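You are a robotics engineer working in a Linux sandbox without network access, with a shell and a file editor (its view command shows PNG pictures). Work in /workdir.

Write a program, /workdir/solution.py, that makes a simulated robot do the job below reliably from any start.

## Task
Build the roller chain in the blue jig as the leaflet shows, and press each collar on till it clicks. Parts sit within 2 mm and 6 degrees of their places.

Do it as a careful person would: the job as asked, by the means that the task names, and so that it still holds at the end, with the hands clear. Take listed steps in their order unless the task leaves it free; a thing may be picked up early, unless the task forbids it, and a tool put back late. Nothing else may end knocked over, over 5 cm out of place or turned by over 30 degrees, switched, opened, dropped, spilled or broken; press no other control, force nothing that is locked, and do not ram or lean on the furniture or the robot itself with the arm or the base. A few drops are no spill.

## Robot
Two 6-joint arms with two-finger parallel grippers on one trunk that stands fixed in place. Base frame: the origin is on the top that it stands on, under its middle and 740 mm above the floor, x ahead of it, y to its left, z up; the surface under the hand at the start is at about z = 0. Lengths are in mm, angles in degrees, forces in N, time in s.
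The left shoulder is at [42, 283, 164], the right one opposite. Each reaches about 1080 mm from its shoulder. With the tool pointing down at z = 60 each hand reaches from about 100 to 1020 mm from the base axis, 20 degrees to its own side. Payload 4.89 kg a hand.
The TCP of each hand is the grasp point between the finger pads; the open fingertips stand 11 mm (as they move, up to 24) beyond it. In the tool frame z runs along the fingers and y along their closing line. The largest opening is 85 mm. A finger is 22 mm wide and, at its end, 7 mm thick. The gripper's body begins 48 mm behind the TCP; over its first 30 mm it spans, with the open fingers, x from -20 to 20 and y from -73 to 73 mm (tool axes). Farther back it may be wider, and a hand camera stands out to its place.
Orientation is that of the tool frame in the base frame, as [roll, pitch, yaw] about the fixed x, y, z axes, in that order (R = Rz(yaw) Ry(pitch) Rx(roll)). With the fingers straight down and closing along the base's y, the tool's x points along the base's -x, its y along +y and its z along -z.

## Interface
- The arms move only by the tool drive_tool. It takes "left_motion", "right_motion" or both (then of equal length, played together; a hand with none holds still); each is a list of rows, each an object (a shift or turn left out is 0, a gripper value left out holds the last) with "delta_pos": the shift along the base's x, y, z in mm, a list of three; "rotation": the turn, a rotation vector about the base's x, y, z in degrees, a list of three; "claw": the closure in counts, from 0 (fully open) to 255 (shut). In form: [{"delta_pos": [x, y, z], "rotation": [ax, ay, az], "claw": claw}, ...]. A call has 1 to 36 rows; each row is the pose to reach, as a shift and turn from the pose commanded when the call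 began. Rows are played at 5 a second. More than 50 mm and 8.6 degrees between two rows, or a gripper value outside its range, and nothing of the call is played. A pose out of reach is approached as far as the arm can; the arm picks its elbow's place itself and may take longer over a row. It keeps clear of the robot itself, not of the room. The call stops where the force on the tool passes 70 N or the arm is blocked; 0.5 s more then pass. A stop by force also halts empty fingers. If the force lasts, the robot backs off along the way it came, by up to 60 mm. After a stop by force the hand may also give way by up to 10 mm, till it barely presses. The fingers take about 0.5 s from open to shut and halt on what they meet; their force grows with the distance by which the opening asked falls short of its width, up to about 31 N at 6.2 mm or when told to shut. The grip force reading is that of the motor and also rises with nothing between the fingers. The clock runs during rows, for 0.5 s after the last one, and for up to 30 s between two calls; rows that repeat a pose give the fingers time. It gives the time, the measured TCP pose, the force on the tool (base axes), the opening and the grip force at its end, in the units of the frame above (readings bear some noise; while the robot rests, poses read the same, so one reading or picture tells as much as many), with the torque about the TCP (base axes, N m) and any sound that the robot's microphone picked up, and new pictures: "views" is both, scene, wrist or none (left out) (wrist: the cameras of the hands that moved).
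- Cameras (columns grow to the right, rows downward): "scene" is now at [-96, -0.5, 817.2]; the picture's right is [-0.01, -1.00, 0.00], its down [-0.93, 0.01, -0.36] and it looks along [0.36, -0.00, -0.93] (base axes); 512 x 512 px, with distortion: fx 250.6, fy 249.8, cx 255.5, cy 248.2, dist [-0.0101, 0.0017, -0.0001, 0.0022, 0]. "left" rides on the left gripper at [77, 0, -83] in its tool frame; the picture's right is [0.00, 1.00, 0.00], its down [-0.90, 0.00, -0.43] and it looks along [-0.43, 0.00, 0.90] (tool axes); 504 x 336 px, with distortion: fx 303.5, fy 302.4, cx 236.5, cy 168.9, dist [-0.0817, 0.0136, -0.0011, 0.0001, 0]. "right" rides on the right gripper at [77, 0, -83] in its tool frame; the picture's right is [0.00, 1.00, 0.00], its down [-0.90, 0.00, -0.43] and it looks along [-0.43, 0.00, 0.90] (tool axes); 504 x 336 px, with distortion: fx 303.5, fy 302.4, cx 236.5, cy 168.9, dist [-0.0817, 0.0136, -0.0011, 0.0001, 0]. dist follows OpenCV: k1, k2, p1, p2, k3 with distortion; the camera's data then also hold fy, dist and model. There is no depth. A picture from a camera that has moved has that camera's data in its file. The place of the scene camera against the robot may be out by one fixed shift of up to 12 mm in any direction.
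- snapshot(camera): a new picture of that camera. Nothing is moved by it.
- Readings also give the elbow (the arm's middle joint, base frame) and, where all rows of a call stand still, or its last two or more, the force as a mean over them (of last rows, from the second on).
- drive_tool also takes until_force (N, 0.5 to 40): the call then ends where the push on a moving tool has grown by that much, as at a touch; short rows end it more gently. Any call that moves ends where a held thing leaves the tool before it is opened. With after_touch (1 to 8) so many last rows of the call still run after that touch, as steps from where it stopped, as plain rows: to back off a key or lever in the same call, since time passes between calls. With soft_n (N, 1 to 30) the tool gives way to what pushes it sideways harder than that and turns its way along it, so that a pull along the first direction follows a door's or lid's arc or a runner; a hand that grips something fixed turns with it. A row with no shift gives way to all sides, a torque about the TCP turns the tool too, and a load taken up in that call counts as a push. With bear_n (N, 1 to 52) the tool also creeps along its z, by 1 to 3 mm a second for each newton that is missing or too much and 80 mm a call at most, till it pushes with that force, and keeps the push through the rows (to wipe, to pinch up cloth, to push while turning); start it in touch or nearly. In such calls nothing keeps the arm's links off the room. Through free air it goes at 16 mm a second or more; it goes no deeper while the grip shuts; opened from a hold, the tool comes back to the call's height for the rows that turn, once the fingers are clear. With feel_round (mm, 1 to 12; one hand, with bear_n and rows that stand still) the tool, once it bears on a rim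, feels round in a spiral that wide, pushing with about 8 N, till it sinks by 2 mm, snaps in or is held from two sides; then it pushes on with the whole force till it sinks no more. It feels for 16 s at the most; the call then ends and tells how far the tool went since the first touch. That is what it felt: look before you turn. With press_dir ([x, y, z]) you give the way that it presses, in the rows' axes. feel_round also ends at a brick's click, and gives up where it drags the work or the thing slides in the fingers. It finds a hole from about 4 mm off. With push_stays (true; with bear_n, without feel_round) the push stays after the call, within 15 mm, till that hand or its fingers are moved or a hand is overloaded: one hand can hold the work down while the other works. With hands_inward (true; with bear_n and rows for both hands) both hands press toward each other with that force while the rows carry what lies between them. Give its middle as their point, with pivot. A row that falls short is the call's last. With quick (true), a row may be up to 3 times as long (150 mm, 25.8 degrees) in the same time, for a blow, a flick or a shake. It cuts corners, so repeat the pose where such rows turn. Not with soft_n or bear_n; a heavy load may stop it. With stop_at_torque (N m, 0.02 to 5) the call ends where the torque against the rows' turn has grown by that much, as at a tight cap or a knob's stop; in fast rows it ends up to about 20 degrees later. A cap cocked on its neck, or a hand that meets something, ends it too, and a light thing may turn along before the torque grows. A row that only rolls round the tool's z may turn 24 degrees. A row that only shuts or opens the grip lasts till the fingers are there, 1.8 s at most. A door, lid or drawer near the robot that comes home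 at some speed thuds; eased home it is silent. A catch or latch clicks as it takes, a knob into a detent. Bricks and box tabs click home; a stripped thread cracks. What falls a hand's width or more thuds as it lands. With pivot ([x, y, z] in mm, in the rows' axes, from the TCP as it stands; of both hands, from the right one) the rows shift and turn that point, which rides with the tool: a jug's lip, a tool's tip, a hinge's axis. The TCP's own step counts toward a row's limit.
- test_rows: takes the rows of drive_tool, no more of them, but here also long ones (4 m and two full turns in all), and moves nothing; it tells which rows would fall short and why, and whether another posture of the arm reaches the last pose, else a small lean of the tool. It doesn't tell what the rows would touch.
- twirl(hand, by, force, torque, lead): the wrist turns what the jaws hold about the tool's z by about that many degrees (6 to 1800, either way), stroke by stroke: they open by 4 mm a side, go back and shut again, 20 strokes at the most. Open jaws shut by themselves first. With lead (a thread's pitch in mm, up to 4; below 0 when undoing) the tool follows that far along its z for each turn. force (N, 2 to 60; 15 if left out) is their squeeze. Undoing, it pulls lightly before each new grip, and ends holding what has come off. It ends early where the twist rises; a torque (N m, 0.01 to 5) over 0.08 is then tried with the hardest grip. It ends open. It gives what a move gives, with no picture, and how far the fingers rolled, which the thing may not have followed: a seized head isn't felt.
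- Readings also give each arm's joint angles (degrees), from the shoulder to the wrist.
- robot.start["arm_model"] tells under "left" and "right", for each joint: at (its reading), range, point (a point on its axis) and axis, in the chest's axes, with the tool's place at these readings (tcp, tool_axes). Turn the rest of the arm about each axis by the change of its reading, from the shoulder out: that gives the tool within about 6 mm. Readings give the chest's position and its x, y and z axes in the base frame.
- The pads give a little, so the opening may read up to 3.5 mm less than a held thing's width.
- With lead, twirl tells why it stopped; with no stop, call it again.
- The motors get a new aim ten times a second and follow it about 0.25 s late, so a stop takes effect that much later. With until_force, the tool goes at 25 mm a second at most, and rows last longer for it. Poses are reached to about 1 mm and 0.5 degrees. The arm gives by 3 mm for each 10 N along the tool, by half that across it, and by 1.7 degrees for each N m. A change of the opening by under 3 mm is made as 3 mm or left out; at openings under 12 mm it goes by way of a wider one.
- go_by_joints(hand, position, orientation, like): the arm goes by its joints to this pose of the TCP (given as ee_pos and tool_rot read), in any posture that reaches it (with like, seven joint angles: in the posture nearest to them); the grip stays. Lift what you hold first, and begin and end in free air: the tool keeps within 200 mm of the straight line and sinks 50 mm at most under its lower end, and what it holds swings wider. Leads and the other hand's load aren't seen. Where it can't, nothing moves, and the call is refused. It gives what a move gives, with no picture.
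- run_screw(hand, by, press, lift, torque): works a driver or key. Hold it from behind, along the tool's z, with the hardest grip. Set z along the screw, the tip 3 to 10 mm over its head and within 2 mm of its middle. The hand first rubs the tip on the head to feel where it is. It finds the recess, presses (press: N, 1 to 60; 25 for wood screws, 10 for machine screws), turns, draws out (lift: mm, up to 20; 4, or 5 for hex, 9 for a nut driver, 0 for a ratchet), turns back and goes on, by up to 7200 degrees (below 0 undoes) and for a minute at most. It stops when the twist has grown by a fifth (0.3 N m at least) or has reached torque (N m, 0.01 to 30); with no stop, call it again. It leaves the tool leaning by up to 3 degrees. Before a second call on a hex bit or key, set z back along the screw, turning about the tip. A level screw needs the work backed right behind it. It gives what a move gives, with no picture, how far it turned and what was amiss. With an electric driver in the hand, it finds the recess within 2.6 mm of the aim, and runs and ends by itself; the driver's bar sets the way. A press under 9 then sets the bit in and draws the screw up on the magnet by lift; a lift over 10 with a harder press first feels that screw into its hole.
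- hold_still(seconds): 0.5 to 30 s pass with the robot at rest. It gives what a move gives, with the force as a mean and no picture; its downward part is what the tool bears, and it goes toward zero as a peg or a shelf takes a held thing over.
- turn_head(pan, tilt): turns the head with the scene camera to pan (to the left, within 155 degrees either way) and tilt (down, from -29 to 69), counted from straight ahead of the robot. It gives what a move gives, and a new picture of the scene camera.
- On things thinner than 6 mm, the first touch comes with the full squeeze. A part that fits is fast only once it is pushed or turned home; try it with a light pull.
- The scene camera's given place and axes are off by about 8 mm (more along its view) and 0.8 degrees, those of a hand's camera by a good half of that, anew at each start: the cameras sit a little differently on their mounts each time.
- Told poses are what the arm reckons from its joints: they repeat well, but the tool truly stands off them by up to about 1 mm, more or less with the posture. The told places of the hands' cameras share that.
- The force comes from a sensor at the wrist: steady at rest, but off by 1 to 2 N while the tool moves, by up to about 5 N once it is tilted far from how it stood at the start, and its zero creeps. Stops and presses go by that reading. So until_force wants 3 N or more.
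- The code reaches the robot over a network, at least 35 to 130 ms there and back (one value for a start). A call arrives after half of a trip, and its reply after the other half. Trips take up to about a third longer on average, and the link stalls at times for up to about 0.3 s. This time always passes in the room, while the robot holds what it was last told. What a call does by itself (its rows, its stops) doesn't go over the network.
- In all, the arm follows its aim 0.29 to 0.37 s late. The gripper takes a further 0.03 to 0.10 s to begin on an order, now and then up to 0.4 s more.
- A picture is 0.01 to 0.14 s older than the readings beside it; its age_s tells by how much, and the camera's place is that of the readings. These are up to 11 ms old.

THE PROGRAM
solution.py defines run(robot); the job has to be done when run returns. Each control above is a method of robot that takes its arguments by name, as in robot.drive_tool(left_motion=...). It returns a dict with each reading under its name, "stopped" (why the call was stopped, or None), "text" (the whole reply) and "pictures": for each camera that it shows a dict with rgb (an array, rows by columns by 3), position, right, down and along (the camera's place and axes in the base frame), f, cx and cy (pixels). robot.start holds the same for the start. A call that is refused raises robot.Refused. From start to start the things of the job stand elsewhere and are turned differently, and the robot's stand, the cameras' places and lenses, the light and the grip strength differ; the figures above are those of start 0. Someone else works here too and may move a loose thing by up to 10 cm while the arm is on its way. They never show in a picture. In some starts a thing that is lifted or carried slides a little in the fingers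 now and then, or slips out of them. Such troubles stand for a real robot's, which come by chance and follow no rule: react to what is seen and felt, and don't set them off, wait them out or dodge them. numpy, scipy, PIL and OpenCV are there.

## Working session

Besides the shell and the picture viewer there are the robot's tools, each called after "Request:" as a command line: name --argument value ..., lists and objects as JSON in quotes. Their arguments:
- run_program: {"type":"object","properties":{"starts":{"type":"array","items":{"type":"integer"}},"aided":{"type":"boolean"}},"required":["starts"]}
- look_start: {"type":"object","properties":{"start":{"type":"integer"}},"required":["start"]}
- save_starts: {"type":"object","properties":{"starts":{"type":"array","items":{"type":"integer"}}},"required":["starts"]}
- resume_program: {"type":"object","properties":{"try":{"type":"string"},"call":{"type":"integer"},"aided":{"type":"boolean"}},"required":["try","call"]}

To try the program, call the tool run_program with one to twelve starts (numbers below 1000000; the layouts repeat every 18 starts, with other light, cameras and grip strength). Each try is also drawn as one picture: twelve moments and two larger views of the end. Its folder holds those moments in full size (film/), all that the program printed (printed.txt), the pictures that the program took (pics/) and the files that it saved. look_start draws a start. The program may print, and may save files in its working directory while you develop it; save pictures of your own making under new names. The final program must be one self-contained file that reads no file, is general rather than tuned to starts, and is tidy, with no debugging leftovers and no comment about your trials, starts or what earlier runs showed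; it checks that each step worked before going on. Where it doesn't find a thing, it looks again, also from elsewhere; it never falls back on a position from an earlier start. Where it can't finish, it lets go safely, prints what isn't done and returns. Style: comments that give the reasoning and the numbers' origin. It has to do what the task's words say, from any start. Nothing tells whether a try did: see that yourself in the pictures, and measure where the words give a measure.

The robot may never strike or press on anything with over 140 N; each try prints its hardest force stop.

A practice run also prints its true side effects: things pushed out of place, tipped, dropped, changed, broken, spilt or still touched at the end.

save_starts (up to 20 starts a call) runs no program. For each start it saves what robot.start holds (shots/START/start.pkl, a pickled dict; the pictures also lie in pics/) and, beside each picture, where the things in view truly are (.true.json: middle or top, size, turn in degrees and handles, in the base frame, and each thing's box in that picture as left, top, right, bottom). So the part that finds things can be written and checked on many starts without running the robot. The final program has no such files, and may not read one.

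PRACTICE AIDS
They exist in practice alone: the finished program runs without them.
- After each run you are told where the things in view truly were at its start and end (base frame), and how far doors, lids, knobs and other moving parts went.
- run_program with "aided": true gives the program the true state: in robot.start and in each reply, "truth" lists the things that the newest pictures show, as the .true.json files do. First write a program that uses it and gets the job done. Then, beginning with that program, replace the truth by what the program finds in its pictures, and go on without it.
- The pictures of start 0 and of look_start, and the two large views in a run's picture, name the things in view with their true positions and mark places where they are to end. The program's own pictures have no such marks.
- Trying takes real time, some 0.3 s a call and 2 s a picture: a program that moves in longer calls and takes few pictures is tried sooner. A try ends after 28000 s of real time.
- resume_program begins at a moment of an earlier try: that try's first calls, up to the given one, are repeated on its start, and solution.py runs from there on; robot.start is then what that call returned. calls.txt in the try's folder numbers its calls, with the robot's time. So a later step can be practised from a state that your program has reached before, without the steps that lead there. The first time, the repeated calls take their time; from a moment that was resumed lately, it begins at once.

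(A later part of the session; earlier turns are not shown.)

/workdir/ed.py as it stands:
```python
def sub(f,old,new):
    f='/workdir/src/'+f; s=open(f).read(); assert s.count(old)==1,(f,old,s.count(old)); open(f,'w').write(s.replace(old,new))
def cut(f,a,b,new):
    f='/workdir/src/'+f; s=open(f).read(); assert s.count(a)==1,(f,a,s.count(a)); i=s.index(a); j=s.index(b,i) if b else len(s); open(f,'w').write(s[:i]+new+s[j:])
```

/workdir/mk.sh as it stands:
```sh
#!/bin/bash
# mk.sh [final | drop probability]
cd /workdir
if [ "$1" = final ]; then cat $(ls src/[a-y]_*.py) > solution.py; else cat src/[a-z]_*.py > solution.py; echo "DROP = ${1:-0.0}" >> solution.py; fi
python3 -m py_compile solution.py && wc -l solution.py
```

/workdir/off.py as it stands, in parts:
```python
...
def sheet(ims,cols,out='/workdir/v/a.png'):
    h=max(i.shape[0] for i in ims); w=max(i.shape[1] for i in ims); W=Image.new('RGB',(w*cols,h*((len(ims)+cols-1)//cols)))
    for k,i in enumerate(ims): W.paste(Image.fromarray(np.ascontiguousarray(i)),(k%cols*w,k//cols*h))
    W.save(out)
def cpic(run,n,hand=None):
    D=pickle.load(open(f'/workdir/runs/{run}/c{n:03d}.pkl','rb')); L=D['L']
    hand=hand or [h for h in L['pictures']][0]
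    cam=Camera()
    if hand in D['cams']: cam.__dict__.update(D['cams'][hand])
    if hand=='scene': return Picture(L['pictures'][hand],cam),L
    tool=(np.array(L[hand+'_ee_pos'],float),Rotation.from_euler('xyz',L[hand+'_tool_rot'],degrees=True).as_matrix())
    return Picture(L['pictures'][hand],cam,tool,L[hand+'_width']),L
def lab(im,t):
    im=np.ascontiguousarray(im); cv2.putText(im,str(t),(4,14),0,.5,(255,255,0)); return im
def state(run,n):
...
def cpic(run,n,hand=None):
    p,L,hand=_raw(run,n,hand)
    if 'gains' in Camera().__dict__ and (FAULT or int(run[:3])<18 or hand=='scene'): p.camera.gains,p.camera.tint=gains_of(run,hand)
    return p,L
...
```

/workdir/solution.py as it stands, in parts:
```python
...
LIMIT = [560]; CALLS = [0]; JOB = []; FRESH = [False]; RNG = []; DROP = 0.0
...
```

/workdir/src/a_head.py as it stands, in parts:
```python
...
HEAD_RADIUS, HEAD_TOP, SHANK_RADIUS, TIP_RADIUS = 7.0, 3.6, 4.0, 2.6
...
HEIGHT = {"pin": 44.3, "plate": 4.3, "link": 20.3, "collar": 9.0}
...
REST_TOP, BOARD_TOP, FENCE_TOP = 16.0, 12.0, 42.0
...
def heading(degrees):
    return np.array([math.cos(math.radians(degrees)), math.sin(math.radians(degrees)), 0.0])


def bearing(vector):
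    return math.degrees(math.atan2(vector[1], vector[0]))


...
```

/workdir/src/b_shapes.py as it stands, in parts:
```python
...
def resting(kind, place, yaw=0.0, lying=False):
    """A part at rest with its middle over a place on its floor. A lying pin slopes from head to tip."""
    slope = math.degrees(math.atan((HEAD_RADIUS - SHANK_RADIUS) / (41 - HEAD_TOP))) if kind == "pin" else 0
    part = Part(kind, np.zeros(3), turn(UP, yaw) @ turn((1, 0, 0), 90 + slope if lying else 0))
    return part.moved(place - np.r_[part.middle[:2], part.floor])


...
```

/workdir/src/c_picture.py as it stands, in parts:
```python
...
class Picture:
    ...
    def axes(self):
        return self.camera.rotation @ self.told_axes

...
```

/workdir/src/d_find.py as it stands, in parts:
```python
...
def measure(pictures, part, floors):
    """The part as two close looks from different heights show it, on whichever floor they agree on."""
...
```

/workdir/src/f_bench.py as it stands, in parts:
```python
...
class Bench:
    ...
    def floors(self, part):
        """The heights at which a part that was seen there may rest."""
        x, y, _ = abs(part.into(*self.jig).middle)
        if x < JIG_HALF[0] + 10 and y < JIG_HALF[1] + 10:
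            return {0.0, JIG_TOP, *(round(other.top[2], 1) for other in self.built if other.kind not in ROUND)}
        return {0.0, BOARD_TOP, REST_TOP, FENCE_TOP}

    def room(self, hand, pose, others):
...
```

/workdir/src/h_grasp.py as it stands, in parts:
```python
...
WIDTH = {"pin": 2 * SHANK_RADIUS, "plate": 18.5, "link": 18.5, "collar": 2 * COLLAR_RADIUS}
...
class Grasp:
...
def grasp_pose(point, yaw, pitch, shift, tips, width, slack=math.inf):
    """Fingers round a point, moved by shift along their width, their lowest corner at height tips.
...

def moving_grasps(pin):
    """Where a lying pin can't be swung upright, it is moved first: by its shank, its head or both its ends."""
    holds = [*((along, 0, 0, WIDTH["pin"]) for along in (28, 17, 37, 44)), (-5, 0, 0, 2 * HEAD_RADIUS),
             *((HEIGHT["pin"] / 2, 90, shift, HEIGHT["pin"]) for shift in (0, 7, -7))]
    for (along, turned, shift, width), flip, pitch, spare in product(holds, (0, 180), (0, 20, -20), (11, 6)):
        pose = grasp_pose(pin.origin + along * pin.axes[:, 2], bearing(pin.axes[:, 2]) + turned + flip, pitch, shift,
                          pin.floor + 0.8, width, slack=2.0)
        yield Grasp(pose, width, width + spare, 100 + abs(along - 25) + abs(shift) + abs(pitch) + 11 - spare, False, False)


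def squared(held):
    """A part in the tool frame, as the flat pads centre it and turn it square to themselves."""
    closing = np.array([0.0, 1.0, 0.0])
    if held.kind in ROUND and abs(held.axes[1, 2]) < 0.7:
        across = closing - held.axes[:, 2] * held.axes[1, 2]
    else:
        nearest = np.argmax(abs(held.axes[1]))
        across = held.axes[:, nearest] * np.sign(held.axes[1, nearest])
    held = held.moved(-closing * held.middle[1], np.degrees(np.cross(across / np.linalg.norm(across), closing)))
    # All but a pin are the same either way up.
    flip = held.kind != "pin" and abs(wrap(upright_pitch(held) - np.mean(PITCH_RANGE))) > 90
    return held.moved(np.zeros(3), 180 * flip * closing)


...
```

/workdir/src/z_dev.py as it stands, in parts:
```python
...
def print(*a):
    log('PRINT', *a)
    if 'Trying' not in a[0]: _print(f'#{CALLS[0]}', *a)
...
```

```bash
cd /workdir; cp -r src src_bak5; ls runs | tail -8; cat lg.sh ev.sh; cat off.py; cat runs/025*/log.txt | cut -c1-200
```

```text
018_start71
019_start65
020_start71
021_start65
022_start65
023_start40
024_start61
025_start65
#!/bin/bash
# lg.sh run from to [width]
awk -v a=$2 -v b=$3 '{ if (match($0,/^ *#[0-9]+/)) { s=substr($0,RSTART,RLENGTH); gsub(/[ #]/,"",s); n=s+0 } if (n>=a && n<=b) print }' /workdir/runs/$1/log.txt | sed -E 's/ \(the readings.*//; s/; the commanded.*//; s/ l0 / /g; s/\.0([],])/\1/g; s/ +$//' | cut -c1-${4:-190}
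#!/bin/bash
# ev.sh run [from to]: events only
./lg.sh $1 ${2:-0} ${3:-9999} 400 | grep -E "^DROPPED|^PRINT|^#[0-9]+ (take|insert|check_pins|press|set_aside|tip_over)" | grep -v "RAISED" | sed -E 's/^(#[0-9]+) take \(([a-z]+\[[^]]*\] y[-0-9]+( l[0-9]+)?).*G\(([lr])[a-z]+ \[[^,]*,[^,]*,[^,]*, ([^]]*)\] o([0-9.]+) (c[0-9]+ [a-zE]+)\)/\1 take \2 \4 \5 o\6 \7/; s/ insert \(([a-z]+)\[([-0-9]+).*/ IN \1 \2/; s/PRINT Trying again, as /  ! /; s/ \(\) -> None//; s/ press \(.*/ press/' | uniq -c | sed -E 's/^ +1 //'
import glob,json,pickle,numpy as np,cv2,sys,time
from PIL import Image, ImageDraw
import lib0,data
from scipy.optimize import least_squares
src=''.join(open(f).read() for f in sorted(glob.glob('/workdir/src/[a-z]_*.py')) if not f.endswith('z_dev.py'))
exec(compile(src,'sol','exec'),globals())
np.set_printoptions(precision=2,suppress=True,linewidth=160)
def tool_of(d):
    A=np.array([d['right'],d['down'],d['along']]); R=A.T@CAMERA_AXES
    return d['position']-R@CAMERA_PLACE,R
def pic(path,cam,opening=85.):
    d=lib0.load(path[:-4] if path.endswith('.png') else path); return Picture(d,cam,None if 'scene' in path else tool_of(d),opening)
def draw(p,parts,sc=2,col=None):
    im=cv2.resize(p.data['rgb'],None,fx=sc,fy=sc,interpolation=cv2.INTER_CUBIC)
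    for q in parts:
        O=placed(seen_outline(p,q),q.origin,q.axes) if hasattr(q,'kind') else q
        U=(p.pixels(O[:,0])+.5)*sc-.5
        for u in U:
            if 0<=u[0]<im.shape[1]-1 and 0<=u[1]<im.shape[0]-1: im[int(round(u[1])),int(round(u[0]))]=col or (255,0,0)
        if hasattr(q,'kind'): cv2.putText(im,f'{q.kind[:3]} {q.score:.2f}',(int(U[:,0].max()),int(U[:,1].mean())),0,.4,(255,255,0))
    return im
def sheet(ims,cols,out='/workdir/v/a.png'):
    h=max(i.shape[0] for i in ims); w=max(i.shape[1] for i in ims); W=Image.new('RGB',(w*cols,h*((len(ims)+cols-1)//cols)))
    for k,i in enumerate(ims): W.paste(Image.fromarray(np.ascontiguousarray(i)),(k%cols*w,k//cols*h))
    W.save(out)
def cpic(run,n,hand=None):
    D=pickle.load(open(f'/workdir/runs/{run}/c{n:03d}.pkl','rb')); L=D['L']
    hand=hand or [h for h in L['pictures']][0]
    cam=Camera()
    if hand in D['cams']: cam.__dict__.update(D['cams'][hand])
    if hand=='scene': return Picture(L['pictures'][hand],cam),L
    tool=(np.array(L[hand+'_ee_pos'],float),Rotation.from_euler('xyz',L[hand+'_tool_rot'],degrees=True).as_matrix())
    return Picture(L['pictures'][hand],cam,tool,L[hand+'_width']),L
def lab(im,t):
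    im=np.ascontiguousarray(im); cv2.putText(im,str(t),(4,14),0,.5,(255,255,0)); return im
def state(run,n):
    import gzip
    def un(o):
        if type(o) is tuple and len(o)==3 and isinstance(o[0],str) and o[0]=='__obj__':
            x=object.__new__(globals()[o[1]]); x.__dict__.update(un(o[2])); return x
        if isinstance(o,dict): return {k:un(v) for k,v in o.items()}
        if type(o) in (list,tuple): return type(o)(un(v) for v in o)
        return o
    j=un(pickle.load(gzip.open(f'/workdir/runs/{run}/s{n:03d}.pkl.gz'))); j.arms.bench=j.bench; return j
NAMES={'chain pin':'pin','outer plate':'plate','roller link':'link','collar':'collar'}
def crop(p,c,half=45,sc=2,parts=()):
    u=p.pixels(np.array(c,float)); im=draw(p,parts,sc); x,y=(u*sc).astype(int); h=half*sc
    im=np.pad(im,((h,h),(h,h),(0,0))); return np.ascontiguousarray(im[y:y+2*h,x:x+2*h])
def odd(runs,kind=None):
    for run in runs:
        for f in sorted(glob.glob(f'/workdir/runs/{run}/c[0-9]*.pkl')):
            n=int(f[-7:-4])
            if n<20: continue
            p,L=cpic(run,n)
            if p.tool is None: continue
            for t in L.get('truth',[]):
                if t['name'] in NAMES and 20<t['tilt']<160 and t['centre'][2]<50 and kind in(None,NAMES[t['name']]) and p.shows(np.array([t['centre']],float),15)[0]: yield run,n,p,t
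# ---- camera faults for the benchmark, and gains for old runs ----
import os
FAULT=os.environ.get('FAULT','')
def degrade(rgb,seed=0):
    if not FAULT: return rgb
    x=rgb.astype(np.float32)
    for f in FAULT.split(','):
        k,v=f.split('='); v=float(v)
        if k in 'rgb': x[...,'rgb'.index(k)]*=v
        if k=='e': x*=v
        if k=='s': x=cv2.GaussianBlur(x,(0,0),v)
        if k=='n': x+=np.random.default_rng(seed).normal(0,v,x.shape)
    return x.clip(0,255).round().astype(np.uint8)
def _raw(run,n,hand=None):
    D=pickle.load(open(f'/workdir/runs/{run}/c{n:03d}.pkl','rb')); L=D['L']
    hand=hand or [h for h in L['pictures']][0]
    L['pictures'][hand]['rgb']=degrade(L['pictures'][hand]['rgb'],n)
    cam=Camera()
    if hand in D['cams']: cam.__dict__.update(D['cams'][hand])
    if hand=='scene': return Picture(L['pictures'][hand],cam),L,hand
    tool=(np.array(L[hand+'_ee_pos'],float),Rotation.from_euler('xyz',L[hand+'_tool_rot'],degrees=True).as_matrix())
    return Picture(L['pictures'][hand],cam,tool,L[hand+'_width']),L,hand
def numbers(run): return sorted(int(f.split('/')[-1][1:-4]) for f in glob.glob(f'/workdir/runs/{run}/c[0-9]*.pkl'))
@cache
def first_pictures(run):
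    P={}
    for n in numbers(run)[:20]:
        p,L,h=_raw(run,n); P.setdefault(h,[]).append(p)
    return {h:ps[:5 if h=='left' else 4] for h,ps in P.items()}
@cache
def gains_of(run,hand):
    ps=first_pictures(run)[hand]; cam=Camera(); cal=pickle.load(open(f'/workdir/runs/{run}/cal.pkl','rb'))
    if hand!='scene': cam.shift,cam.rotation=cal['cams'][hand]['shift'],cal['cams'][hand]['rotation']
    ps=[Picture(p.data,cam,p.tool,p.opening) for p in ps]; balance(ps)
    if hand!='scene':
        face=placed(np.concatenate([segment((-140,y,JIG_TOP),(140,y,JIG_TOP),30) for y in (-18,18)]),*cal['jigs'][hand])[:,0]
        cam.tint=float(np.median(np.concatenate([p.at(p.chroma,face)[p.shows(face)] for p in ps])[:,0]))+.35
    return cam.gains,cam.tint
def cpic(run,n,hand=None):
    p,L,hand=_raw(run,n,hand)
    if 'gains' in Camera().__dict__ and (FAULT or int(run[:3])<18 or hand=='scene'): p.camera.gains,p.camera.tint=gains_of(run,hand)
    return p,L
def job_at(run):
    """A job after its survey, from a stored run."""
    class Stub: start=pickle.load(open('/workdir/shots/0/start.pkl','rb'))
    cal=pickle.load(open(f'/workdir/runs/{run}/cal.pkl','rb')); ns=numbers(run)
    scene,_=cpic(run,ns[0],'scene'); align(scene,cal['jigs']['left'])
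    j=Job(Stub); j.bench=j.arms.bench=B=Bench(scene,cal['jigs']['left']); j.jigs=cal['jigs']
    j.cells=B.points[::8,::8]
    first=int(next(l for l in open(f'/workdir/runs/{run}/log.txt') if ' handiest ' in l).split()[0][1:])
    for n in ns[1:]:
        if n<=first:
            p,L=cpic(run,n)
            if p.tool[0][2]>150: B.note(p)
    j.arms.hand='left'; j.arms.aims['left']=(B.jig[0]+100*UP,tool_axes(make_pose((0,0,0),-90)))
    return j
   #134 t412 l n5 [187.7, -197.4, 220.1] y3 w85.2   PIC
   #135 t416 l n7 [119.6, -228.4, 220.6] y0 w85.2   PIC
#135 handiest ((pin[193.4, -219.6, 5.5] y-27 l95 s0.95), pin[75.0, 0.0, 32.3] y0 l0 s1.00) -> pin[193.4, -219.6, 5.5] y-27 l95 s0.95
   #136 t422 l n11 [193.4, -219.9, 190.0] y63 w30.4   PIC
#136 look_at (pin[193.4, -219.6, 5.5] y-27 l95 s0.95, G(left [190.8, -224.8, 25.1, 62.6, 0.0] o30 c230 rough), 190) -> (pic, pin[193.3, -218.8, 5.5] y-27 l95 s0.82)
   #137 t428 l n5 [192.9, -219.0, 90.4] y63 w30.4   PIC
#137 look_at (pin[193.3, -218.8, 5.5] y-27 l95 s0.82, G(left [190.6, -224.0, 25.1, 62.6, 0.0] o30 c228 rough), 90.00) -> (pic, pin[192.5, -218.5, 5.5] y-26 l95 s0.85)
#137 measure  -> pin[191.2, -221.5, 17.5] y-26 l95 s0.79
   #138 t433 l n3 [188.5, -226.5, 96.7] y64 w30.4   
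   #139 t437 l n15 [188.5, -226.9, 33.0] y64 w30.4 F[0.9, 0.9, 2.0]  
   #140 t439 l n4 [188.8, -226.9, 33.6] y64 w0.0   
   #141 t441 l n4 [188.2, -226.7, 33.0] y64 w30.0   
#141 take (pin[193.4, -219.6, 5.5] y-27 l95 s0.95, pin[75.0, 0.0, 32.3] y0 l0 s1.00) RAISED Trouble('the fingers closed to 0 mm, not 8')
PRINT Trying again, as the fingers closed to 0 mm, not 8.
   #142 t442 l n4 [188.3, -226.8, 90.3] y64 w30.0   
#142 handiest ((pin[191.2, -221.5, 17.5] y-26 l95 s0.79), pin[75.0, 0.0, 32.3] y0 l0 s1.00) -> pin[191.2, -221.5, 17.5] y-26 l95 s0.79
   #143 t447 l n20 [190.6, -222.6, 174.1] y-86 w30.0   
   #144 t449 l n6 [190.7, -221.7, 189.9] y-116 w30.0   PIC
#144 look_at (pin[191.2, -221.5, 17.5] y-26 l95 s0.79, G(left [188.6, -226.7, 37.1, -116.2, 0.0] o30 c189 rough), 190) -> (pic, pin[204.5, -226.3, 5.5] y-37 l95 s0.81)
   #145 t455 l n5 [204.0, -225.6, 90.3] y-127 w30.0   PIC
#145 look_at (pin[204.5, -226.3, 5.5] y-37 l95 s0.81, G(left [201.0, -230.9, 25.1, -127.0, 0.0] o30 c229 rough), 90.00) -> (pic, pin[204.1, -226.7, 5.5] y-37 l95 s0.82)
#145 measure  -> pin[204.2, -226.6, 5.5] y-37 l95 s0.82
   #146 t461 l n7 [188.8, -246.8, 86.4] y-127 w30.0   
   #147 t465 l n14 [188.8, -246.7, 27.6] y-127 w30.0 F[1.3, 0.4, 0.5]  
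   #148 t466 l n4 [188.8, -247.8, 30.4] y-127 w0.0   
   #149 t469 l n4 [188.7, -247.8, 30.6] y-127 w30.0   
#149 take (pin[191.2, -221.5, 17.5] y-26 l95 s0.79, pin[75.0, 0.0, 32.3] y0 l0 s1.00) RAISED Trouble('the fingers closed to 0 mm, not 8')
PRINT Trying again, as the fingers closed to 0 mm, not 8.
   #150 t470 l n4 [188.9, -246.8, 87.1] y-127 w30.0   
#150 handiest ((pin[204.2, -226.6, 5.5] y-37 l95 s0.82), pin[75.0, 0.0, 32.3] y0 l0 s1.00) -> pin[204.2, -226.6, 5.5] y-37 l95 s0.82
   #151 t473 l n7 [204.0, -226.2, 190.0] y-127 w30.0   PIC
#151 look_at (pin[204.2, -226.6, 5.5] y-37 l95 s0.82, G(left [200.7, -231.2, 25.1, -126.9, 0.0] o30 c228 rough), 190) -> (pic, pin[194.3, -220.0, 5.5] y-27 l95 s0.79)
   #152 t479 l n5 [194.2, -219.4, 90.0] y-117 w30.0   PIC
#152 look_at (pin[194.3, -220.0, 5.5] y-27 l95 s0.79, G(left [191.7, -225.2, 25.1, -116.5, 0.0] o30 c229 rough), 90.00) -> (pic, pin[194.5, -220.4, 5.5] y-27 l95 s0.82)
#152 measure  -> pin[194.5, -220.3, 5.5] y-27 l95 s0.81
   #153 t488 l n20 [185.7, -237.5, 89.7] y39 w30.0   
   #154 t490 l n7 [184.0, -239.6, 84.4] y62 w30.0   
   #155 t494 l n14 [184.5, -240.3, 25.1] y62 w30.0 F[0.5, 0.3, -0.1]  
   #156 t495 l n4 [184.5, -240.3, 25.1] y62 w8.0   
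#156 take (pin[204.2, -226.6, 5.5] y-37 l95 s0.82, pin[75.0, 0.0, 32.3] y0 l0 s1.00) -> pin[-22.4, 0.0, 19.6] y-90 l85 s0.81 G(left [184.5, -239.7, 25.1, 62.6, 0.0] o30 c234 rough)
#156 set_aside () RAISED GiveUp('dev limit')
PRINT Not done: dev limit.
   #157 t500 l n16 [29.6, -228.9, 39.2] y3 w8.0   
   #158 t502 l n11 [29.4, -229.4, 25.1] y3 w8.0 F[1.0, -0.5, 1.1] TOUCH 
   #159 t503 l n4 [29.4, -229.4, 25.1] y3 w29.6   
   #160 t505 l n4 [29.6, -229.3, 89.6] y3 w29.6   
#160 set_aside () -> None
   #161 t506 l n3 [29.6, -229.3, 89.6] y3 w29.6   
   #162 t511 l n20 [439.3, 286.9, 639.5] y-0 w29.6   
   #163 t512 l n2 [439.7, 286.7, 639.5] y-0 w29.6   
PRINT 3 in
```

```bash
cd /workdir; cat > t35.py <<'E'
from off import *
run='025_start65'
ims=[]
for n in (135,136,137,145):
    p,L=cpic(run,n)
    print(n,[(t['name'],t['centre'],t['yaw'],t['tilt']) for t in L.get('truth',[]) if t['name']=='chain pin' and t['centre'][2]<20])
    ims.append(lab(p.data['rgb'],n))
sheet(ims,2)
far,_=cpic(run,136); near,_=cpic(run,137)
part=resting('pin',np.array([192.5,-218.5,0]),-26,True)
for fl in (0,12,16,42):
    m=measure([far,near],part,{fl}); print(fl,m.middle,m.score)
E
python3 t35.py
```

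```text
135 [('chain pin', [192.0, -219.0, 6.0], -36.0, 95)]
136 [('chain pin', [192.0, -219.0, 6.0], -36.0, 95)]
137 [('chain pin', [192.0, -219.0, 6.0], -36.0, 95)]
145 [('chain pin', [204.0, -226.0, 5.0], -15.0, 94)]
0 [ 193.19 -218.68    5.46] 0.7331824524177801
12 [ 191.18 -221.49   17.46] 0.7937685237640973
16 [ 190.49 -222.51   21.46] 0.7421811059873128
42 [ 185.57 -232.29   47.46] 0.30255682275684753
```

View /workdir/v/a.png

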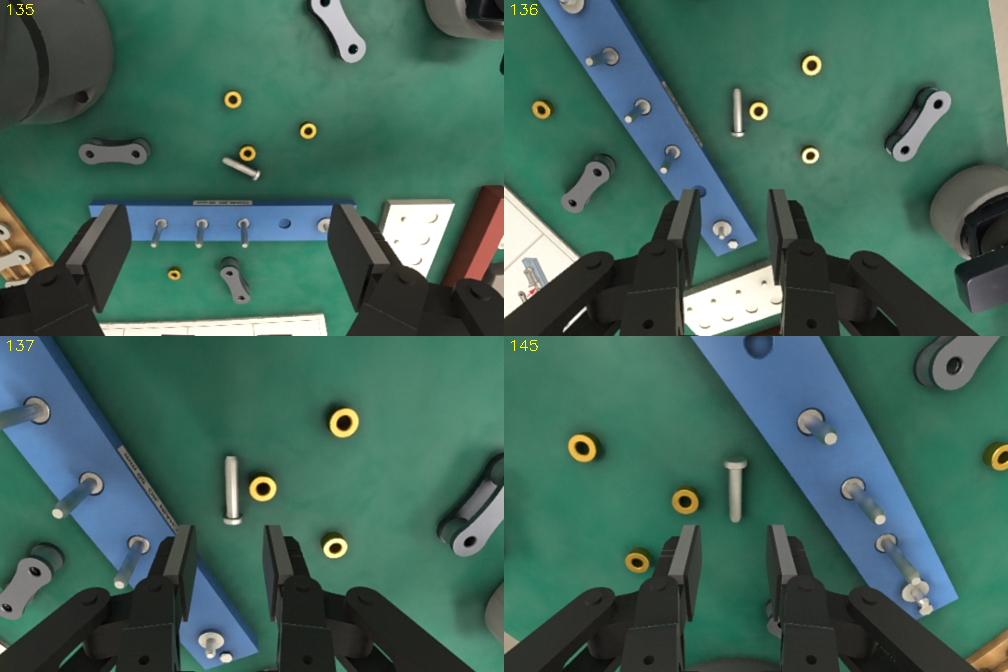

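```bash
cd /workdir; cat > e.py <<'E'
from ed import *
sub('f_bench.py','''        return {0.0, BOARD_TOP, REST_TOP, FENCE_TOP}
''','''        # Bare mat on two opposite sides leaves room under it for nothing but the narrow fence.
        sides = part.middle + 20 * np.array([heading(way) for way in range(0, 360, 30)])
        bare = ndimage.map_coordinates(self.bare, (sides - self.points[0, 0])[:, :2].T / self.CELL, order=0)
        return {0.0, FENCE_TOP} if (bare[:6] & bare[6:]).any() else {0.0, BOARD_TOP, REST_TOP, FENCE_TOP}
''')
cut('h_grasp.py','def moving_grasps','def squared','''def moving_grasps(pin):
    """Where a lying pin can't be swung upright, it is moved first: by its shank, its head or both its ends."""
    # Leaning pads would ride up over the tapered tip.
    shank = [(along, 0, pitch, 0, WIDTH["pin"]) for along, pitch in (*product((28, 17), (0, 20, -20)), (37, 0), (44, 0))]
    ends = [(HEIGHT["pin"] / 2, 90, 0, shift, HEIGHT["pin"]) for shift in (0, 7, -7)]
    head = (-5, 0, 0, 0, 2 * HEAD_RADIUS)
    for (along, turned, pitch, shift, width), flip, spare in product((*shank, *ends, head), (0, 180), (11, 6)):
        pose = grasp_pose(pin.origin + along * pin.axes[:, 2], bearing(pin.axes[:, 2]) + turned + flip, pitch, shift,
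                          pin.floor + 0.8, width, slack=2.0)
        cost = 100 + abs(along - 25) + abs(shift) + abs(pitch) + 11 - spare
        yield Grasp(pose, width, width + spare, cost, exact=False, rights=False)


''')
E
cat ed.py; python3 e.py; grep -n "def squared" -B6 src/h_grasp.py; cat > t36.py <<'E'
from off import *
j=state('017_start65',133); B=j.bench
for p in B.loose: print(p.kind,p.middle,round(p.lean),B.floors(p))
E
python3 t36.py; ls runs/015*/s*.gz runs/017*/s*.gz
```

```text
def sub(f,old,new):
    f='/workdir/src/'+f; s=open(f).read(); assert s.count(old)==1,(f,old,s.count(old)); open(f,'w').write(s.replace(old,new))
def cut(f,a,b,new):
    f='/workdir/src/'+f; s=open(f).read(); assert s.count(a)==1,(f,a,s.count(a)); i=s.index(a); j=s.index(b,i) if b else len(s); open(f,'w').write(s[:i]+new+s[j:])
104-        pose = grasp_pose(pin.origin + along * pin.axes[:, 2], bearing(pin.axes[:, 2]) + turned + flip, pitch, shift,
105-                          pin.floor + 0.8, width, slack=2.0)
106-        cost = 100 + abs(along - 25) + abs(shift) + abs(pitch) + 11 - spare
107-        yield Grasp(pose, width, width + spare, cost, exact=False, rights=False)
108-
109-
110:def squared(held):
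collar [ 173.12 -211.06    8.5 ] 0 {0.0, 42.0}
collar [ 147.5  -149.68    8.5 ] 0 {0.0, 42.0}
collar [ 118.02 -226.53    8.5 ] 0 {0.0, 42.0}
link [ 170.07 -356.51   10.15] 0 {0.0, 42.0}
link [  44.03 -132.03   10.15] 0 {0.0, 42.0}
collar [ 350.1  -303.83    8.5 ] 0 {0.0, 42.0}
link [ 364.84 -225.17   10.15] 0 {0.0, 42.0}
plate [ 368.71 -518.05   18.15] 0 {0.0, 16.0, 42.0, 12.0}
plate [ 286.08 -546.24   18.15] 0 {0.0, 16.0, 42.0, 12.0}
plate [ 327.69 -531.74   18.15] 0 {0.0, 16.0, 42.0, 12.0}
plate [ 245.06 -560.31   18.15] 0 {0.0, 16.0, 42.0, 12.0}
runs/015_start36/s115.pkl.gz
runs/015_start36/s134.pkl.gz
runs/015_start36/s136.pkl.gz
runs/015_start36/s175.pkl.gz
runs/015_start39/s209.pkl.gz
runs/015_start40/s151.pkl.gz
runs/015_start40/s159.pkl.gz
runs/015_start44/s131.pkl.gz
runs/015_start44/s139.pkl.gz
runs/015_start44/s169.pkl.gz
runs/015_start44/s171.pkl.gz
runs/015_start46/s127.pkl.gz
runs/015_start46/s170.pkl.gz
runs/015_start46/s183.pkl.gz
runs/015_start46/s184.pkl.gz
runs/015_start46/s185.pkl.gz
runs/015_start46/s186.pkl.gz
runs/015_start46/s187.pkl.gz
runs/015_start46/s188.pkl.gz
runs/015_start46/s189.pkl.gz
runs/015_start46/s190.pkl.gz
runs/015_start46/s191.pkl.gz
runs/015_start46/s192.pkl.gz
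runs/015_start46/s193.pkl.gz
runs/015_start46/s194.pkl.gz
runs/015_start46/s195.pkl.gz
runs/015_start46/s196.pkl.gz
runs/015_start46/s197.pkl.gz
runs/015_start46/s198.pkl.gz
runs/015_start46/s199.pkl.gz
runs/015_start46/s200.pkl.gz
runs/015_start46/s201.pkl.gz
runs/015_start46/s202.pkl.gz
runs/015_start46/s203.pkl.gz
runs/015_start46/s204.pkl.gz
runs/015_start46/s205.pkl.gz
runs/015_start46/s206.pkl.gz
runs/015_start46/s207.pkl.gz
runs/015_start46/s208.pkl.gz
runs/015_start46/s209.pkl.gz
runs/015_start46/s210.pkl.gz
runs/015_start46/s211.pkl.gz
runs/015_start46/s212.pkl.gz
runs/015_start50/s143.pkl.gz
runs/015_start51/s025.pkl.gz
runs/017_start54/s036.pkl.gz
runs/017_start54/s047.pkl.gz
runs/017_start54/s067.pkl.gz
runs/017_start54/s097.pkl.gz
runs/017_start54/s207.pkl.gz
runs/017_start54/s216.pkl.gz
runs/017_start54/s228.pkl.gz
runs/017_start54/s249.pkl.gz
runs/017_start54/s311.pkl.gz
runs/017_start54/s320.pkl.gz
runs/017_start54/s343.pkl.gz
runs/017_start54/s351.pkl.gz
runs/017_start55/s026.pkl.gz
runs/017_start55/s034.pkl.gz
runs/017_start55/s043.pkl.gz
runs/017_start55/s052.pkl.gz
runs/017_start55/s096.pkl.gz
runs/017_start55/s143.pkl.gz
runs/017_start55/s164.pkl.gz
runs/017_start55/s270.pkl.gz
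runs/017_start55/s279.pkl.gz
runs/017_start56/s060.pkl.gz
runs/017_start56/s108.pkl.gz
runs/017_start56/s142.pkl.gz
runs/017_start56/s161.pkl.gz
runs/017_start56/s164.pkl.gz
runs/017_start56/s208.pkl.gz
runs/017_start57/s052.pkl.gz
runs/017_start57/s114.pkl.gz
runs/017_start57/s123.pkl.gz
runs/017_start57/s126.pkl.gz
runs/017_start57/s139.pkl.gz
runs/017_start57/s176.pkl.gz
runs/017_start57/s208.pkl.gz
runs/017_start57/s240.pkl.gz
runs/017_start57/s272.pkl.gz
runs/017_start57/s284.pkl.gz
runs/017_start57/s314.pkl.gz
runs/017_start57/s328.pkl.gz
runs/017_start57/s357.pkl.gz
runs/017_start57/s389.pkl.gz
runs/017_start57/s421.pkl.gz
runs/017_start57/s433.pkl.gz
runs/017_start57/s444.pkl.gz
runs/017_start57/s462.pkl.gz
runs/017_start58/s029.pkl.gz
runs/017_start58/s059.pkl.gz
runs/017_start58/s094.pkl.gz
runs/017_start58/s177.pkl.gz
runs/017_start58/s196.pkl.gz
runs/017_start58/s198.pkl.gz
runs/017_start58/s220.pkl.gz
runs/017_start58/s245.pkl.gz
runs/017_start58/s254.pkl.gz
runs/017_start58/s276.pkl.gz
runs/017_start58/s288.pkl.gz
runs/017_start58/s299.pkl.gz
runs/017_start58/s326.pkl.gz
runs/017_start59/s090.pkl.gz
runs/017_start59/s122.pkl.gz
runs/017_start59/s131.pkl.gz
runs/017_start59/s175.pkl.gz
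runs/017_start59/s185.pkl.gz
runs/017_start59/s203.pkl.gz
runs/017_start59/s238.pkl.gz
runs/017_start59/s269.pkl.gz
runs/017_start59/s280.pkl.gz
runs/017_start59/s299.pkl.gz
runs/017_start59/s301.pkl.gz
runs/017_start59/s361.pkl.gz
runs/017_start60/s108.pkl.gz
runs/017_start60/s128.pkl.gz
runs/017_start60/s150.pkl.gz
runs/017_start60/s170.pkl.gz
runs/017_start60/s200.pkl.gz
runs/017_start61/s046.pkl.gz
runs/017_start61/s058.pkl.gz
runs/017_start61/s061.pkl.gz
runs/017_start61/s081.pkl.gz
runs/017_start61/s101.pkl.gz
runs/017_start61/s1011.pkl.gz
runs/017_start61/s1063.pkl.gz
runs/017_start61/s1110.pkl.gz
runs/017_start61/s1160.pkl.gz
runs/017_start61/s1193.pkl.gz
runs/017_start61/s1236.pkl.gz
runs/017_start61/s1294.pkl.gz
runs/017_start61/s1329.pkl.gz
runs/017_start61/s194.pkl.gz
runs/017_start61/s225.pkl.gz
runs/017_start61/s236.pkl.gz
runs/017_start61/s288.pkl.gz
runs/017_start61/s343.pkl.gz
runs/017_start61/s402.pkl.gz
runs/017_start61/s456.pkl.gz
runs/017_start61/s516.pkl.gz
runs/017_start61/s571.pkl.gz
runs/017_start61/s631.pkl.gz
runs/017_start61/s695.pkl.gz
runs/017_start61/s746.pkl.gz
runs/017_start61/s801.pkl.gz
runs/017_start61/s856.pkl.gz
runs/017_start61/s910.pkl.gz
runs/017_start61/s969.pkl.gz
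runs/017_start64/s040.pkl.gz
runs/017_start64/s070.pkl.gz
runs/017_start64/s090.pkl.gz
runs/017_start64/s123.pkl.gz
runs/017_start64/s142.pkl.gz
runs/017_start64/s148.pkl.gz
runs/017_start64/s166.pkl.gz
runs/017_start64/s225.pkl.gz
runs/017_start64/s233.pkl.gz
runs/017_start64/s235.pkl.gz
runs/017_start64/s249.pkl.gz
runs/017_start64/s284.pkl.gz
runs/017_start64/s298.pkl.gz
runs/017_start64/s300.pkl.gz
runs/017_start64/s303.pkl.gz
runs/017_start64/s306.pkl.gz
runs/017_start64/s308.pkl.gz
runs/017_start64/s310.pkl.gz
runs/017_start64/s313.pkl.gz
runs/017_start64/s315.pkl.gz
runs/017_start64/s317.pkl.gz
runs/017_start64/s321.pkl.gz
runs/017_start64/s323.pkl.gz
runs/017_start64/s325.pkl.gz
runs/017_start64/s328.pkl.gz
runs/017_start64/s330.pkl.gz
runs/017_start64/s340.pkl.gz
runs/017_start64/s342.pkl.gz
runs/017_start64/s344.pkl.gz
runs/017_start64/s358.pkl.gz
runs/017_start64/s360.pkl.gz
runs/017_start64/s362.pkl.gz
runs/017_start64/s370.pkl.gz
runs/017_start64/s382.pkl.gz
runs/017_start64/s445.pkl.gz
runs/017_start64/s447.pkl.gz
runs/017_start64/s450.pkl.gz
runs/017_start64/s457.pkl.gz
runs/017_start64/s459.pkl.gz
runs/017_start64/s461.pkl.gz
runs/017_start64/s463.pkl.gz
runs/017_start64/s465.pkl.gz
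runs/017_start64/s467.pkl.gz
runs/017_start64/s469.pkl.gz
runs/017_start65/s033.pkl.gz
runs/017_start65/s037.pkl.gz
runs/017_start65/s082.pkl.gz
runs/017_start65/s103.pkl.gz
runs/017_start65/s133.pkl.gz
runs/017_start65/s138.pkl.gz
runs/017_start65/s139.pkl.gz
runs/017_start65/s140.pkl.gz
runs/017_start65/s141.pkl.gz
runs/017_start65/s142.pkl.gz
runs/017_start65/s143.pkl.gz
runs/017_start65/s144.pkl.gz
runs/017_start65/s145.pkl.gz
runs/017_start65/s146.pkl.gz
runs/017_start65/s147.pkl.gz
runs/017_start65/s148.pkl.gz
runs/017_start65/s149.pkl.gz
runs/017_start65/s150.pkl.gz
runs/017_start65/s151.pkl.gz
runs/017_start65/s152.pkl.gz
runs/017_start65/s153.pkl.gz
runs/017_start65/s154.pkl.gz
runs/017_start65/s155.pkl.gz
runs/017_start65/s156.pkl.gz
runs/017_start65/s157.pkl.gz
runs/017_start65/s158.pkl.gz
runs/017_start65/s159.pkl.gz
runs/017_start65/s160.pkl.gz
runs/017_start65/s161.pkl.gz
runs/017_start65/s162.pkl.gz
runs/017_start65/s163.pkl.gz
runs/017_start65/s164.pkl.gz
runs/017_start67/s057.pkl.gz
runs/017_start67/s114.pkl.gz
runs/017_start67/s127.pkl.gz
runs/017_start67/s231.pkl.gz
runs/017_start67/s270.pkl.gz
runs/017_start67/s281.pkl.gz
runs/017_start67/s300.pkl.gz
runs/017_start67/s332.pkl.gz
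runs/017_start71/s086.pkl.gz
runs/017_start71/s090.pkl.gz
runs/017_start71/s093.pkl.gz
runs/017_start71/s096.pkl.gz
runs/017_start71/s103.pkl.gz
runs/017_start71/s106.pkl.gz
runs/017_start71/s113.pkl.gz
runs/017_start71/s116.pkl.gz
runs/017_start71/s119.pkl.gz
runs/017_start71/s122.pkl.gz
runs/017_start71/s125.pkl.gz
runs/017_start71/s128.pkl.gz
runs/017_start71/s131.pkl.gz
runs/017_start71/s134.pkl.gz
runs/017_start71/s137.pkl.gz
runs/017_start71/s140.pkl.gz
runs/017_start71/s143.pkl.gz
runs/017_start71/s146.pkl.gz
runs/017_start71/s149.pkl.gz
runs/017_start71/s152.pkl.gz
runs/017_start71/s155.pkl.gz
runs/017_start71/s158.pkl.gz
runs/017_start71/s161.pkl.gz
runs/017_start71/s164.pkl.gz
runs/017_start71/s167.pkl.gz
runs/017_start71/s170.pkl.gz
runs/017_start71/s173.pkl.gz
runs/017_start71/s176.pkl.gz
runs/017_start71/s179.pkl.gz
runs/017_start71/s182.pkl.gz
```

```bash
cd /workdir; python3 res.py 0 1 015_start40:159 017_start65:133; cat >> solution.py <<'E'
def moving_grasps(pin): return []
LIMIT[0]=48
E
```

```text
1947 solution.py
```

Request:
resume_program --try "017_start65" --call 133 --aided true

```text
start 65: the program ran to its end; ended at 653 s after 49 calls; force stops 0; side effects: none; picture: runs/026_start65/film.png
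truly, at the start (base frame, mm): outer plate middle [244.0, -561.0, 18.0], turned -71.0 degrees; outer plate middle [286.0, -546.0, 18.0], turned -71.0 degrees; outer plate middle [327.0, -532.0, 18.0], turned -71.0 degrees; chain pin middle [498.0, 12.0, 22.0], turned 93.0 degrees; outer plate middle [369.0, -517.0, 18.0], turned -71.0 degrees; roller link middle [365.0, -224.0, 10.0], turned -161.0 degrees; roller link middle [44.0, -132.0, 10.0], turned -142.0 degrees; roller link middle [170.0, -356.0, 10.0], turned -90.0 degrees; white pin board middle [315.0, 5.0, 9.0], turned -90.0 degrees; leaflet middle [556.0, -291.0, 133.0], turned -86.0 degrees; sanding pad middle [375.0, 185.0, 13.0]; plate rest middle [306.0, -539.0, 8.0], turned -71.0 degrees; dish middle [268.0, 190.0, 8.0], turned -90.0 degrees; leaflet middle [629.0, 320.0, 133.0], turned -90.0 degrees; case lid middle [375.0, 305.0, 17.0], turned -90.0 degrees
truly, at the end (base frame, mm): chain pin middle [265.0, -315.0, 32.0], turned -41.0 degrees; outer plate middle [244.0, -561.0, 18.0], turned -71.0 degrees; outer plate middle [286.0, -546.0, 18.0], turned -71.0 degrees; chain pin middle [192.0, -219.0, 6.0], turned -36.0 degrees; outer plate middle [327.0, -532.0, 18.0], turned -71.0 degrees; chain pin middle [265.0, -265.0, 32.0], turned 108.0 degrees; outer plate middle [369.0, -517.0, 18.0], turned -71.0 degrees; roller link middle [365.0, -224.0, 10.0], turned -161.0 degrees; roller link middle [44.0, -132.0, 10.0], turned -142.0 degrees; roller link middle [170.0, -356.0, 10.0], turned -90.0 degrees; collar middle [115.0, -227.0, 5.0], turned -38.0 degrees; collar middle [174.0, -211.0, 5.0], turned 110.0 degrees; collar middle [356.0, -308.0, 5.0], turned -140.0 degrees
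#180 Not done: dev limit.
#182 3 in
time 652.5 calls 182
```

Request:
resume_program --try "015_start40" --call 159 --aided true

```text
start 40: the program ran to its end; ended at 626 s after 50 calls; force stops 0; side effects: none; picture: runs/027_start40/film.png
truly, at the start (base frame, mm): chain pin middle [345.0, 269.0, 22.0], turned -55.0 degrees; outer plate middle [158.0, -289.0, 18.0], turned -92.0 degrees; chain pin middle [156.0, 258.0, 22.0], turned 76.0 degrees; outer plate middle [202.0, -290.0, 18.0], turned -92.0 degrees; chain pin middle [481.0, 216.0, 22.0], turned -33.0 degrees; outer plate middle [246.0, -291.0, 18.0], turned -92.0 degrees; chain pin middle [350.0, 44.0, 22.0], turned -75.0 degrees; outer plate middle [290.0, -293.0, 18.0], turned -92.0 degrees; roller link middle [97.0, -109.0, 10.0], turned 96.0 degrees; roller link middle [370.0, -40.0, 10.0], turned 175.0 degrees; roller link middle [467.0, -382.0, 10.0], turned -70.0 degrees; collar middle [202.0, 170.0, 5.0], turned -153.0 degrees; collar middle [174.0, -89.0, 5.0], turned -38.0 degrees; collar middle [211.0, 115.0, 5.0], turned -18.0 degrees; collar middle [130.0, -11.0, 5.0], turned 152.0 degrees; leaflet middle [572.0, -95.0, 133.0], turned -100.0 degrees
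truly, at the end (base frame, mm): 
#206 Not done: dev limit.
#209 10 in
time 626.4 calls 209
```

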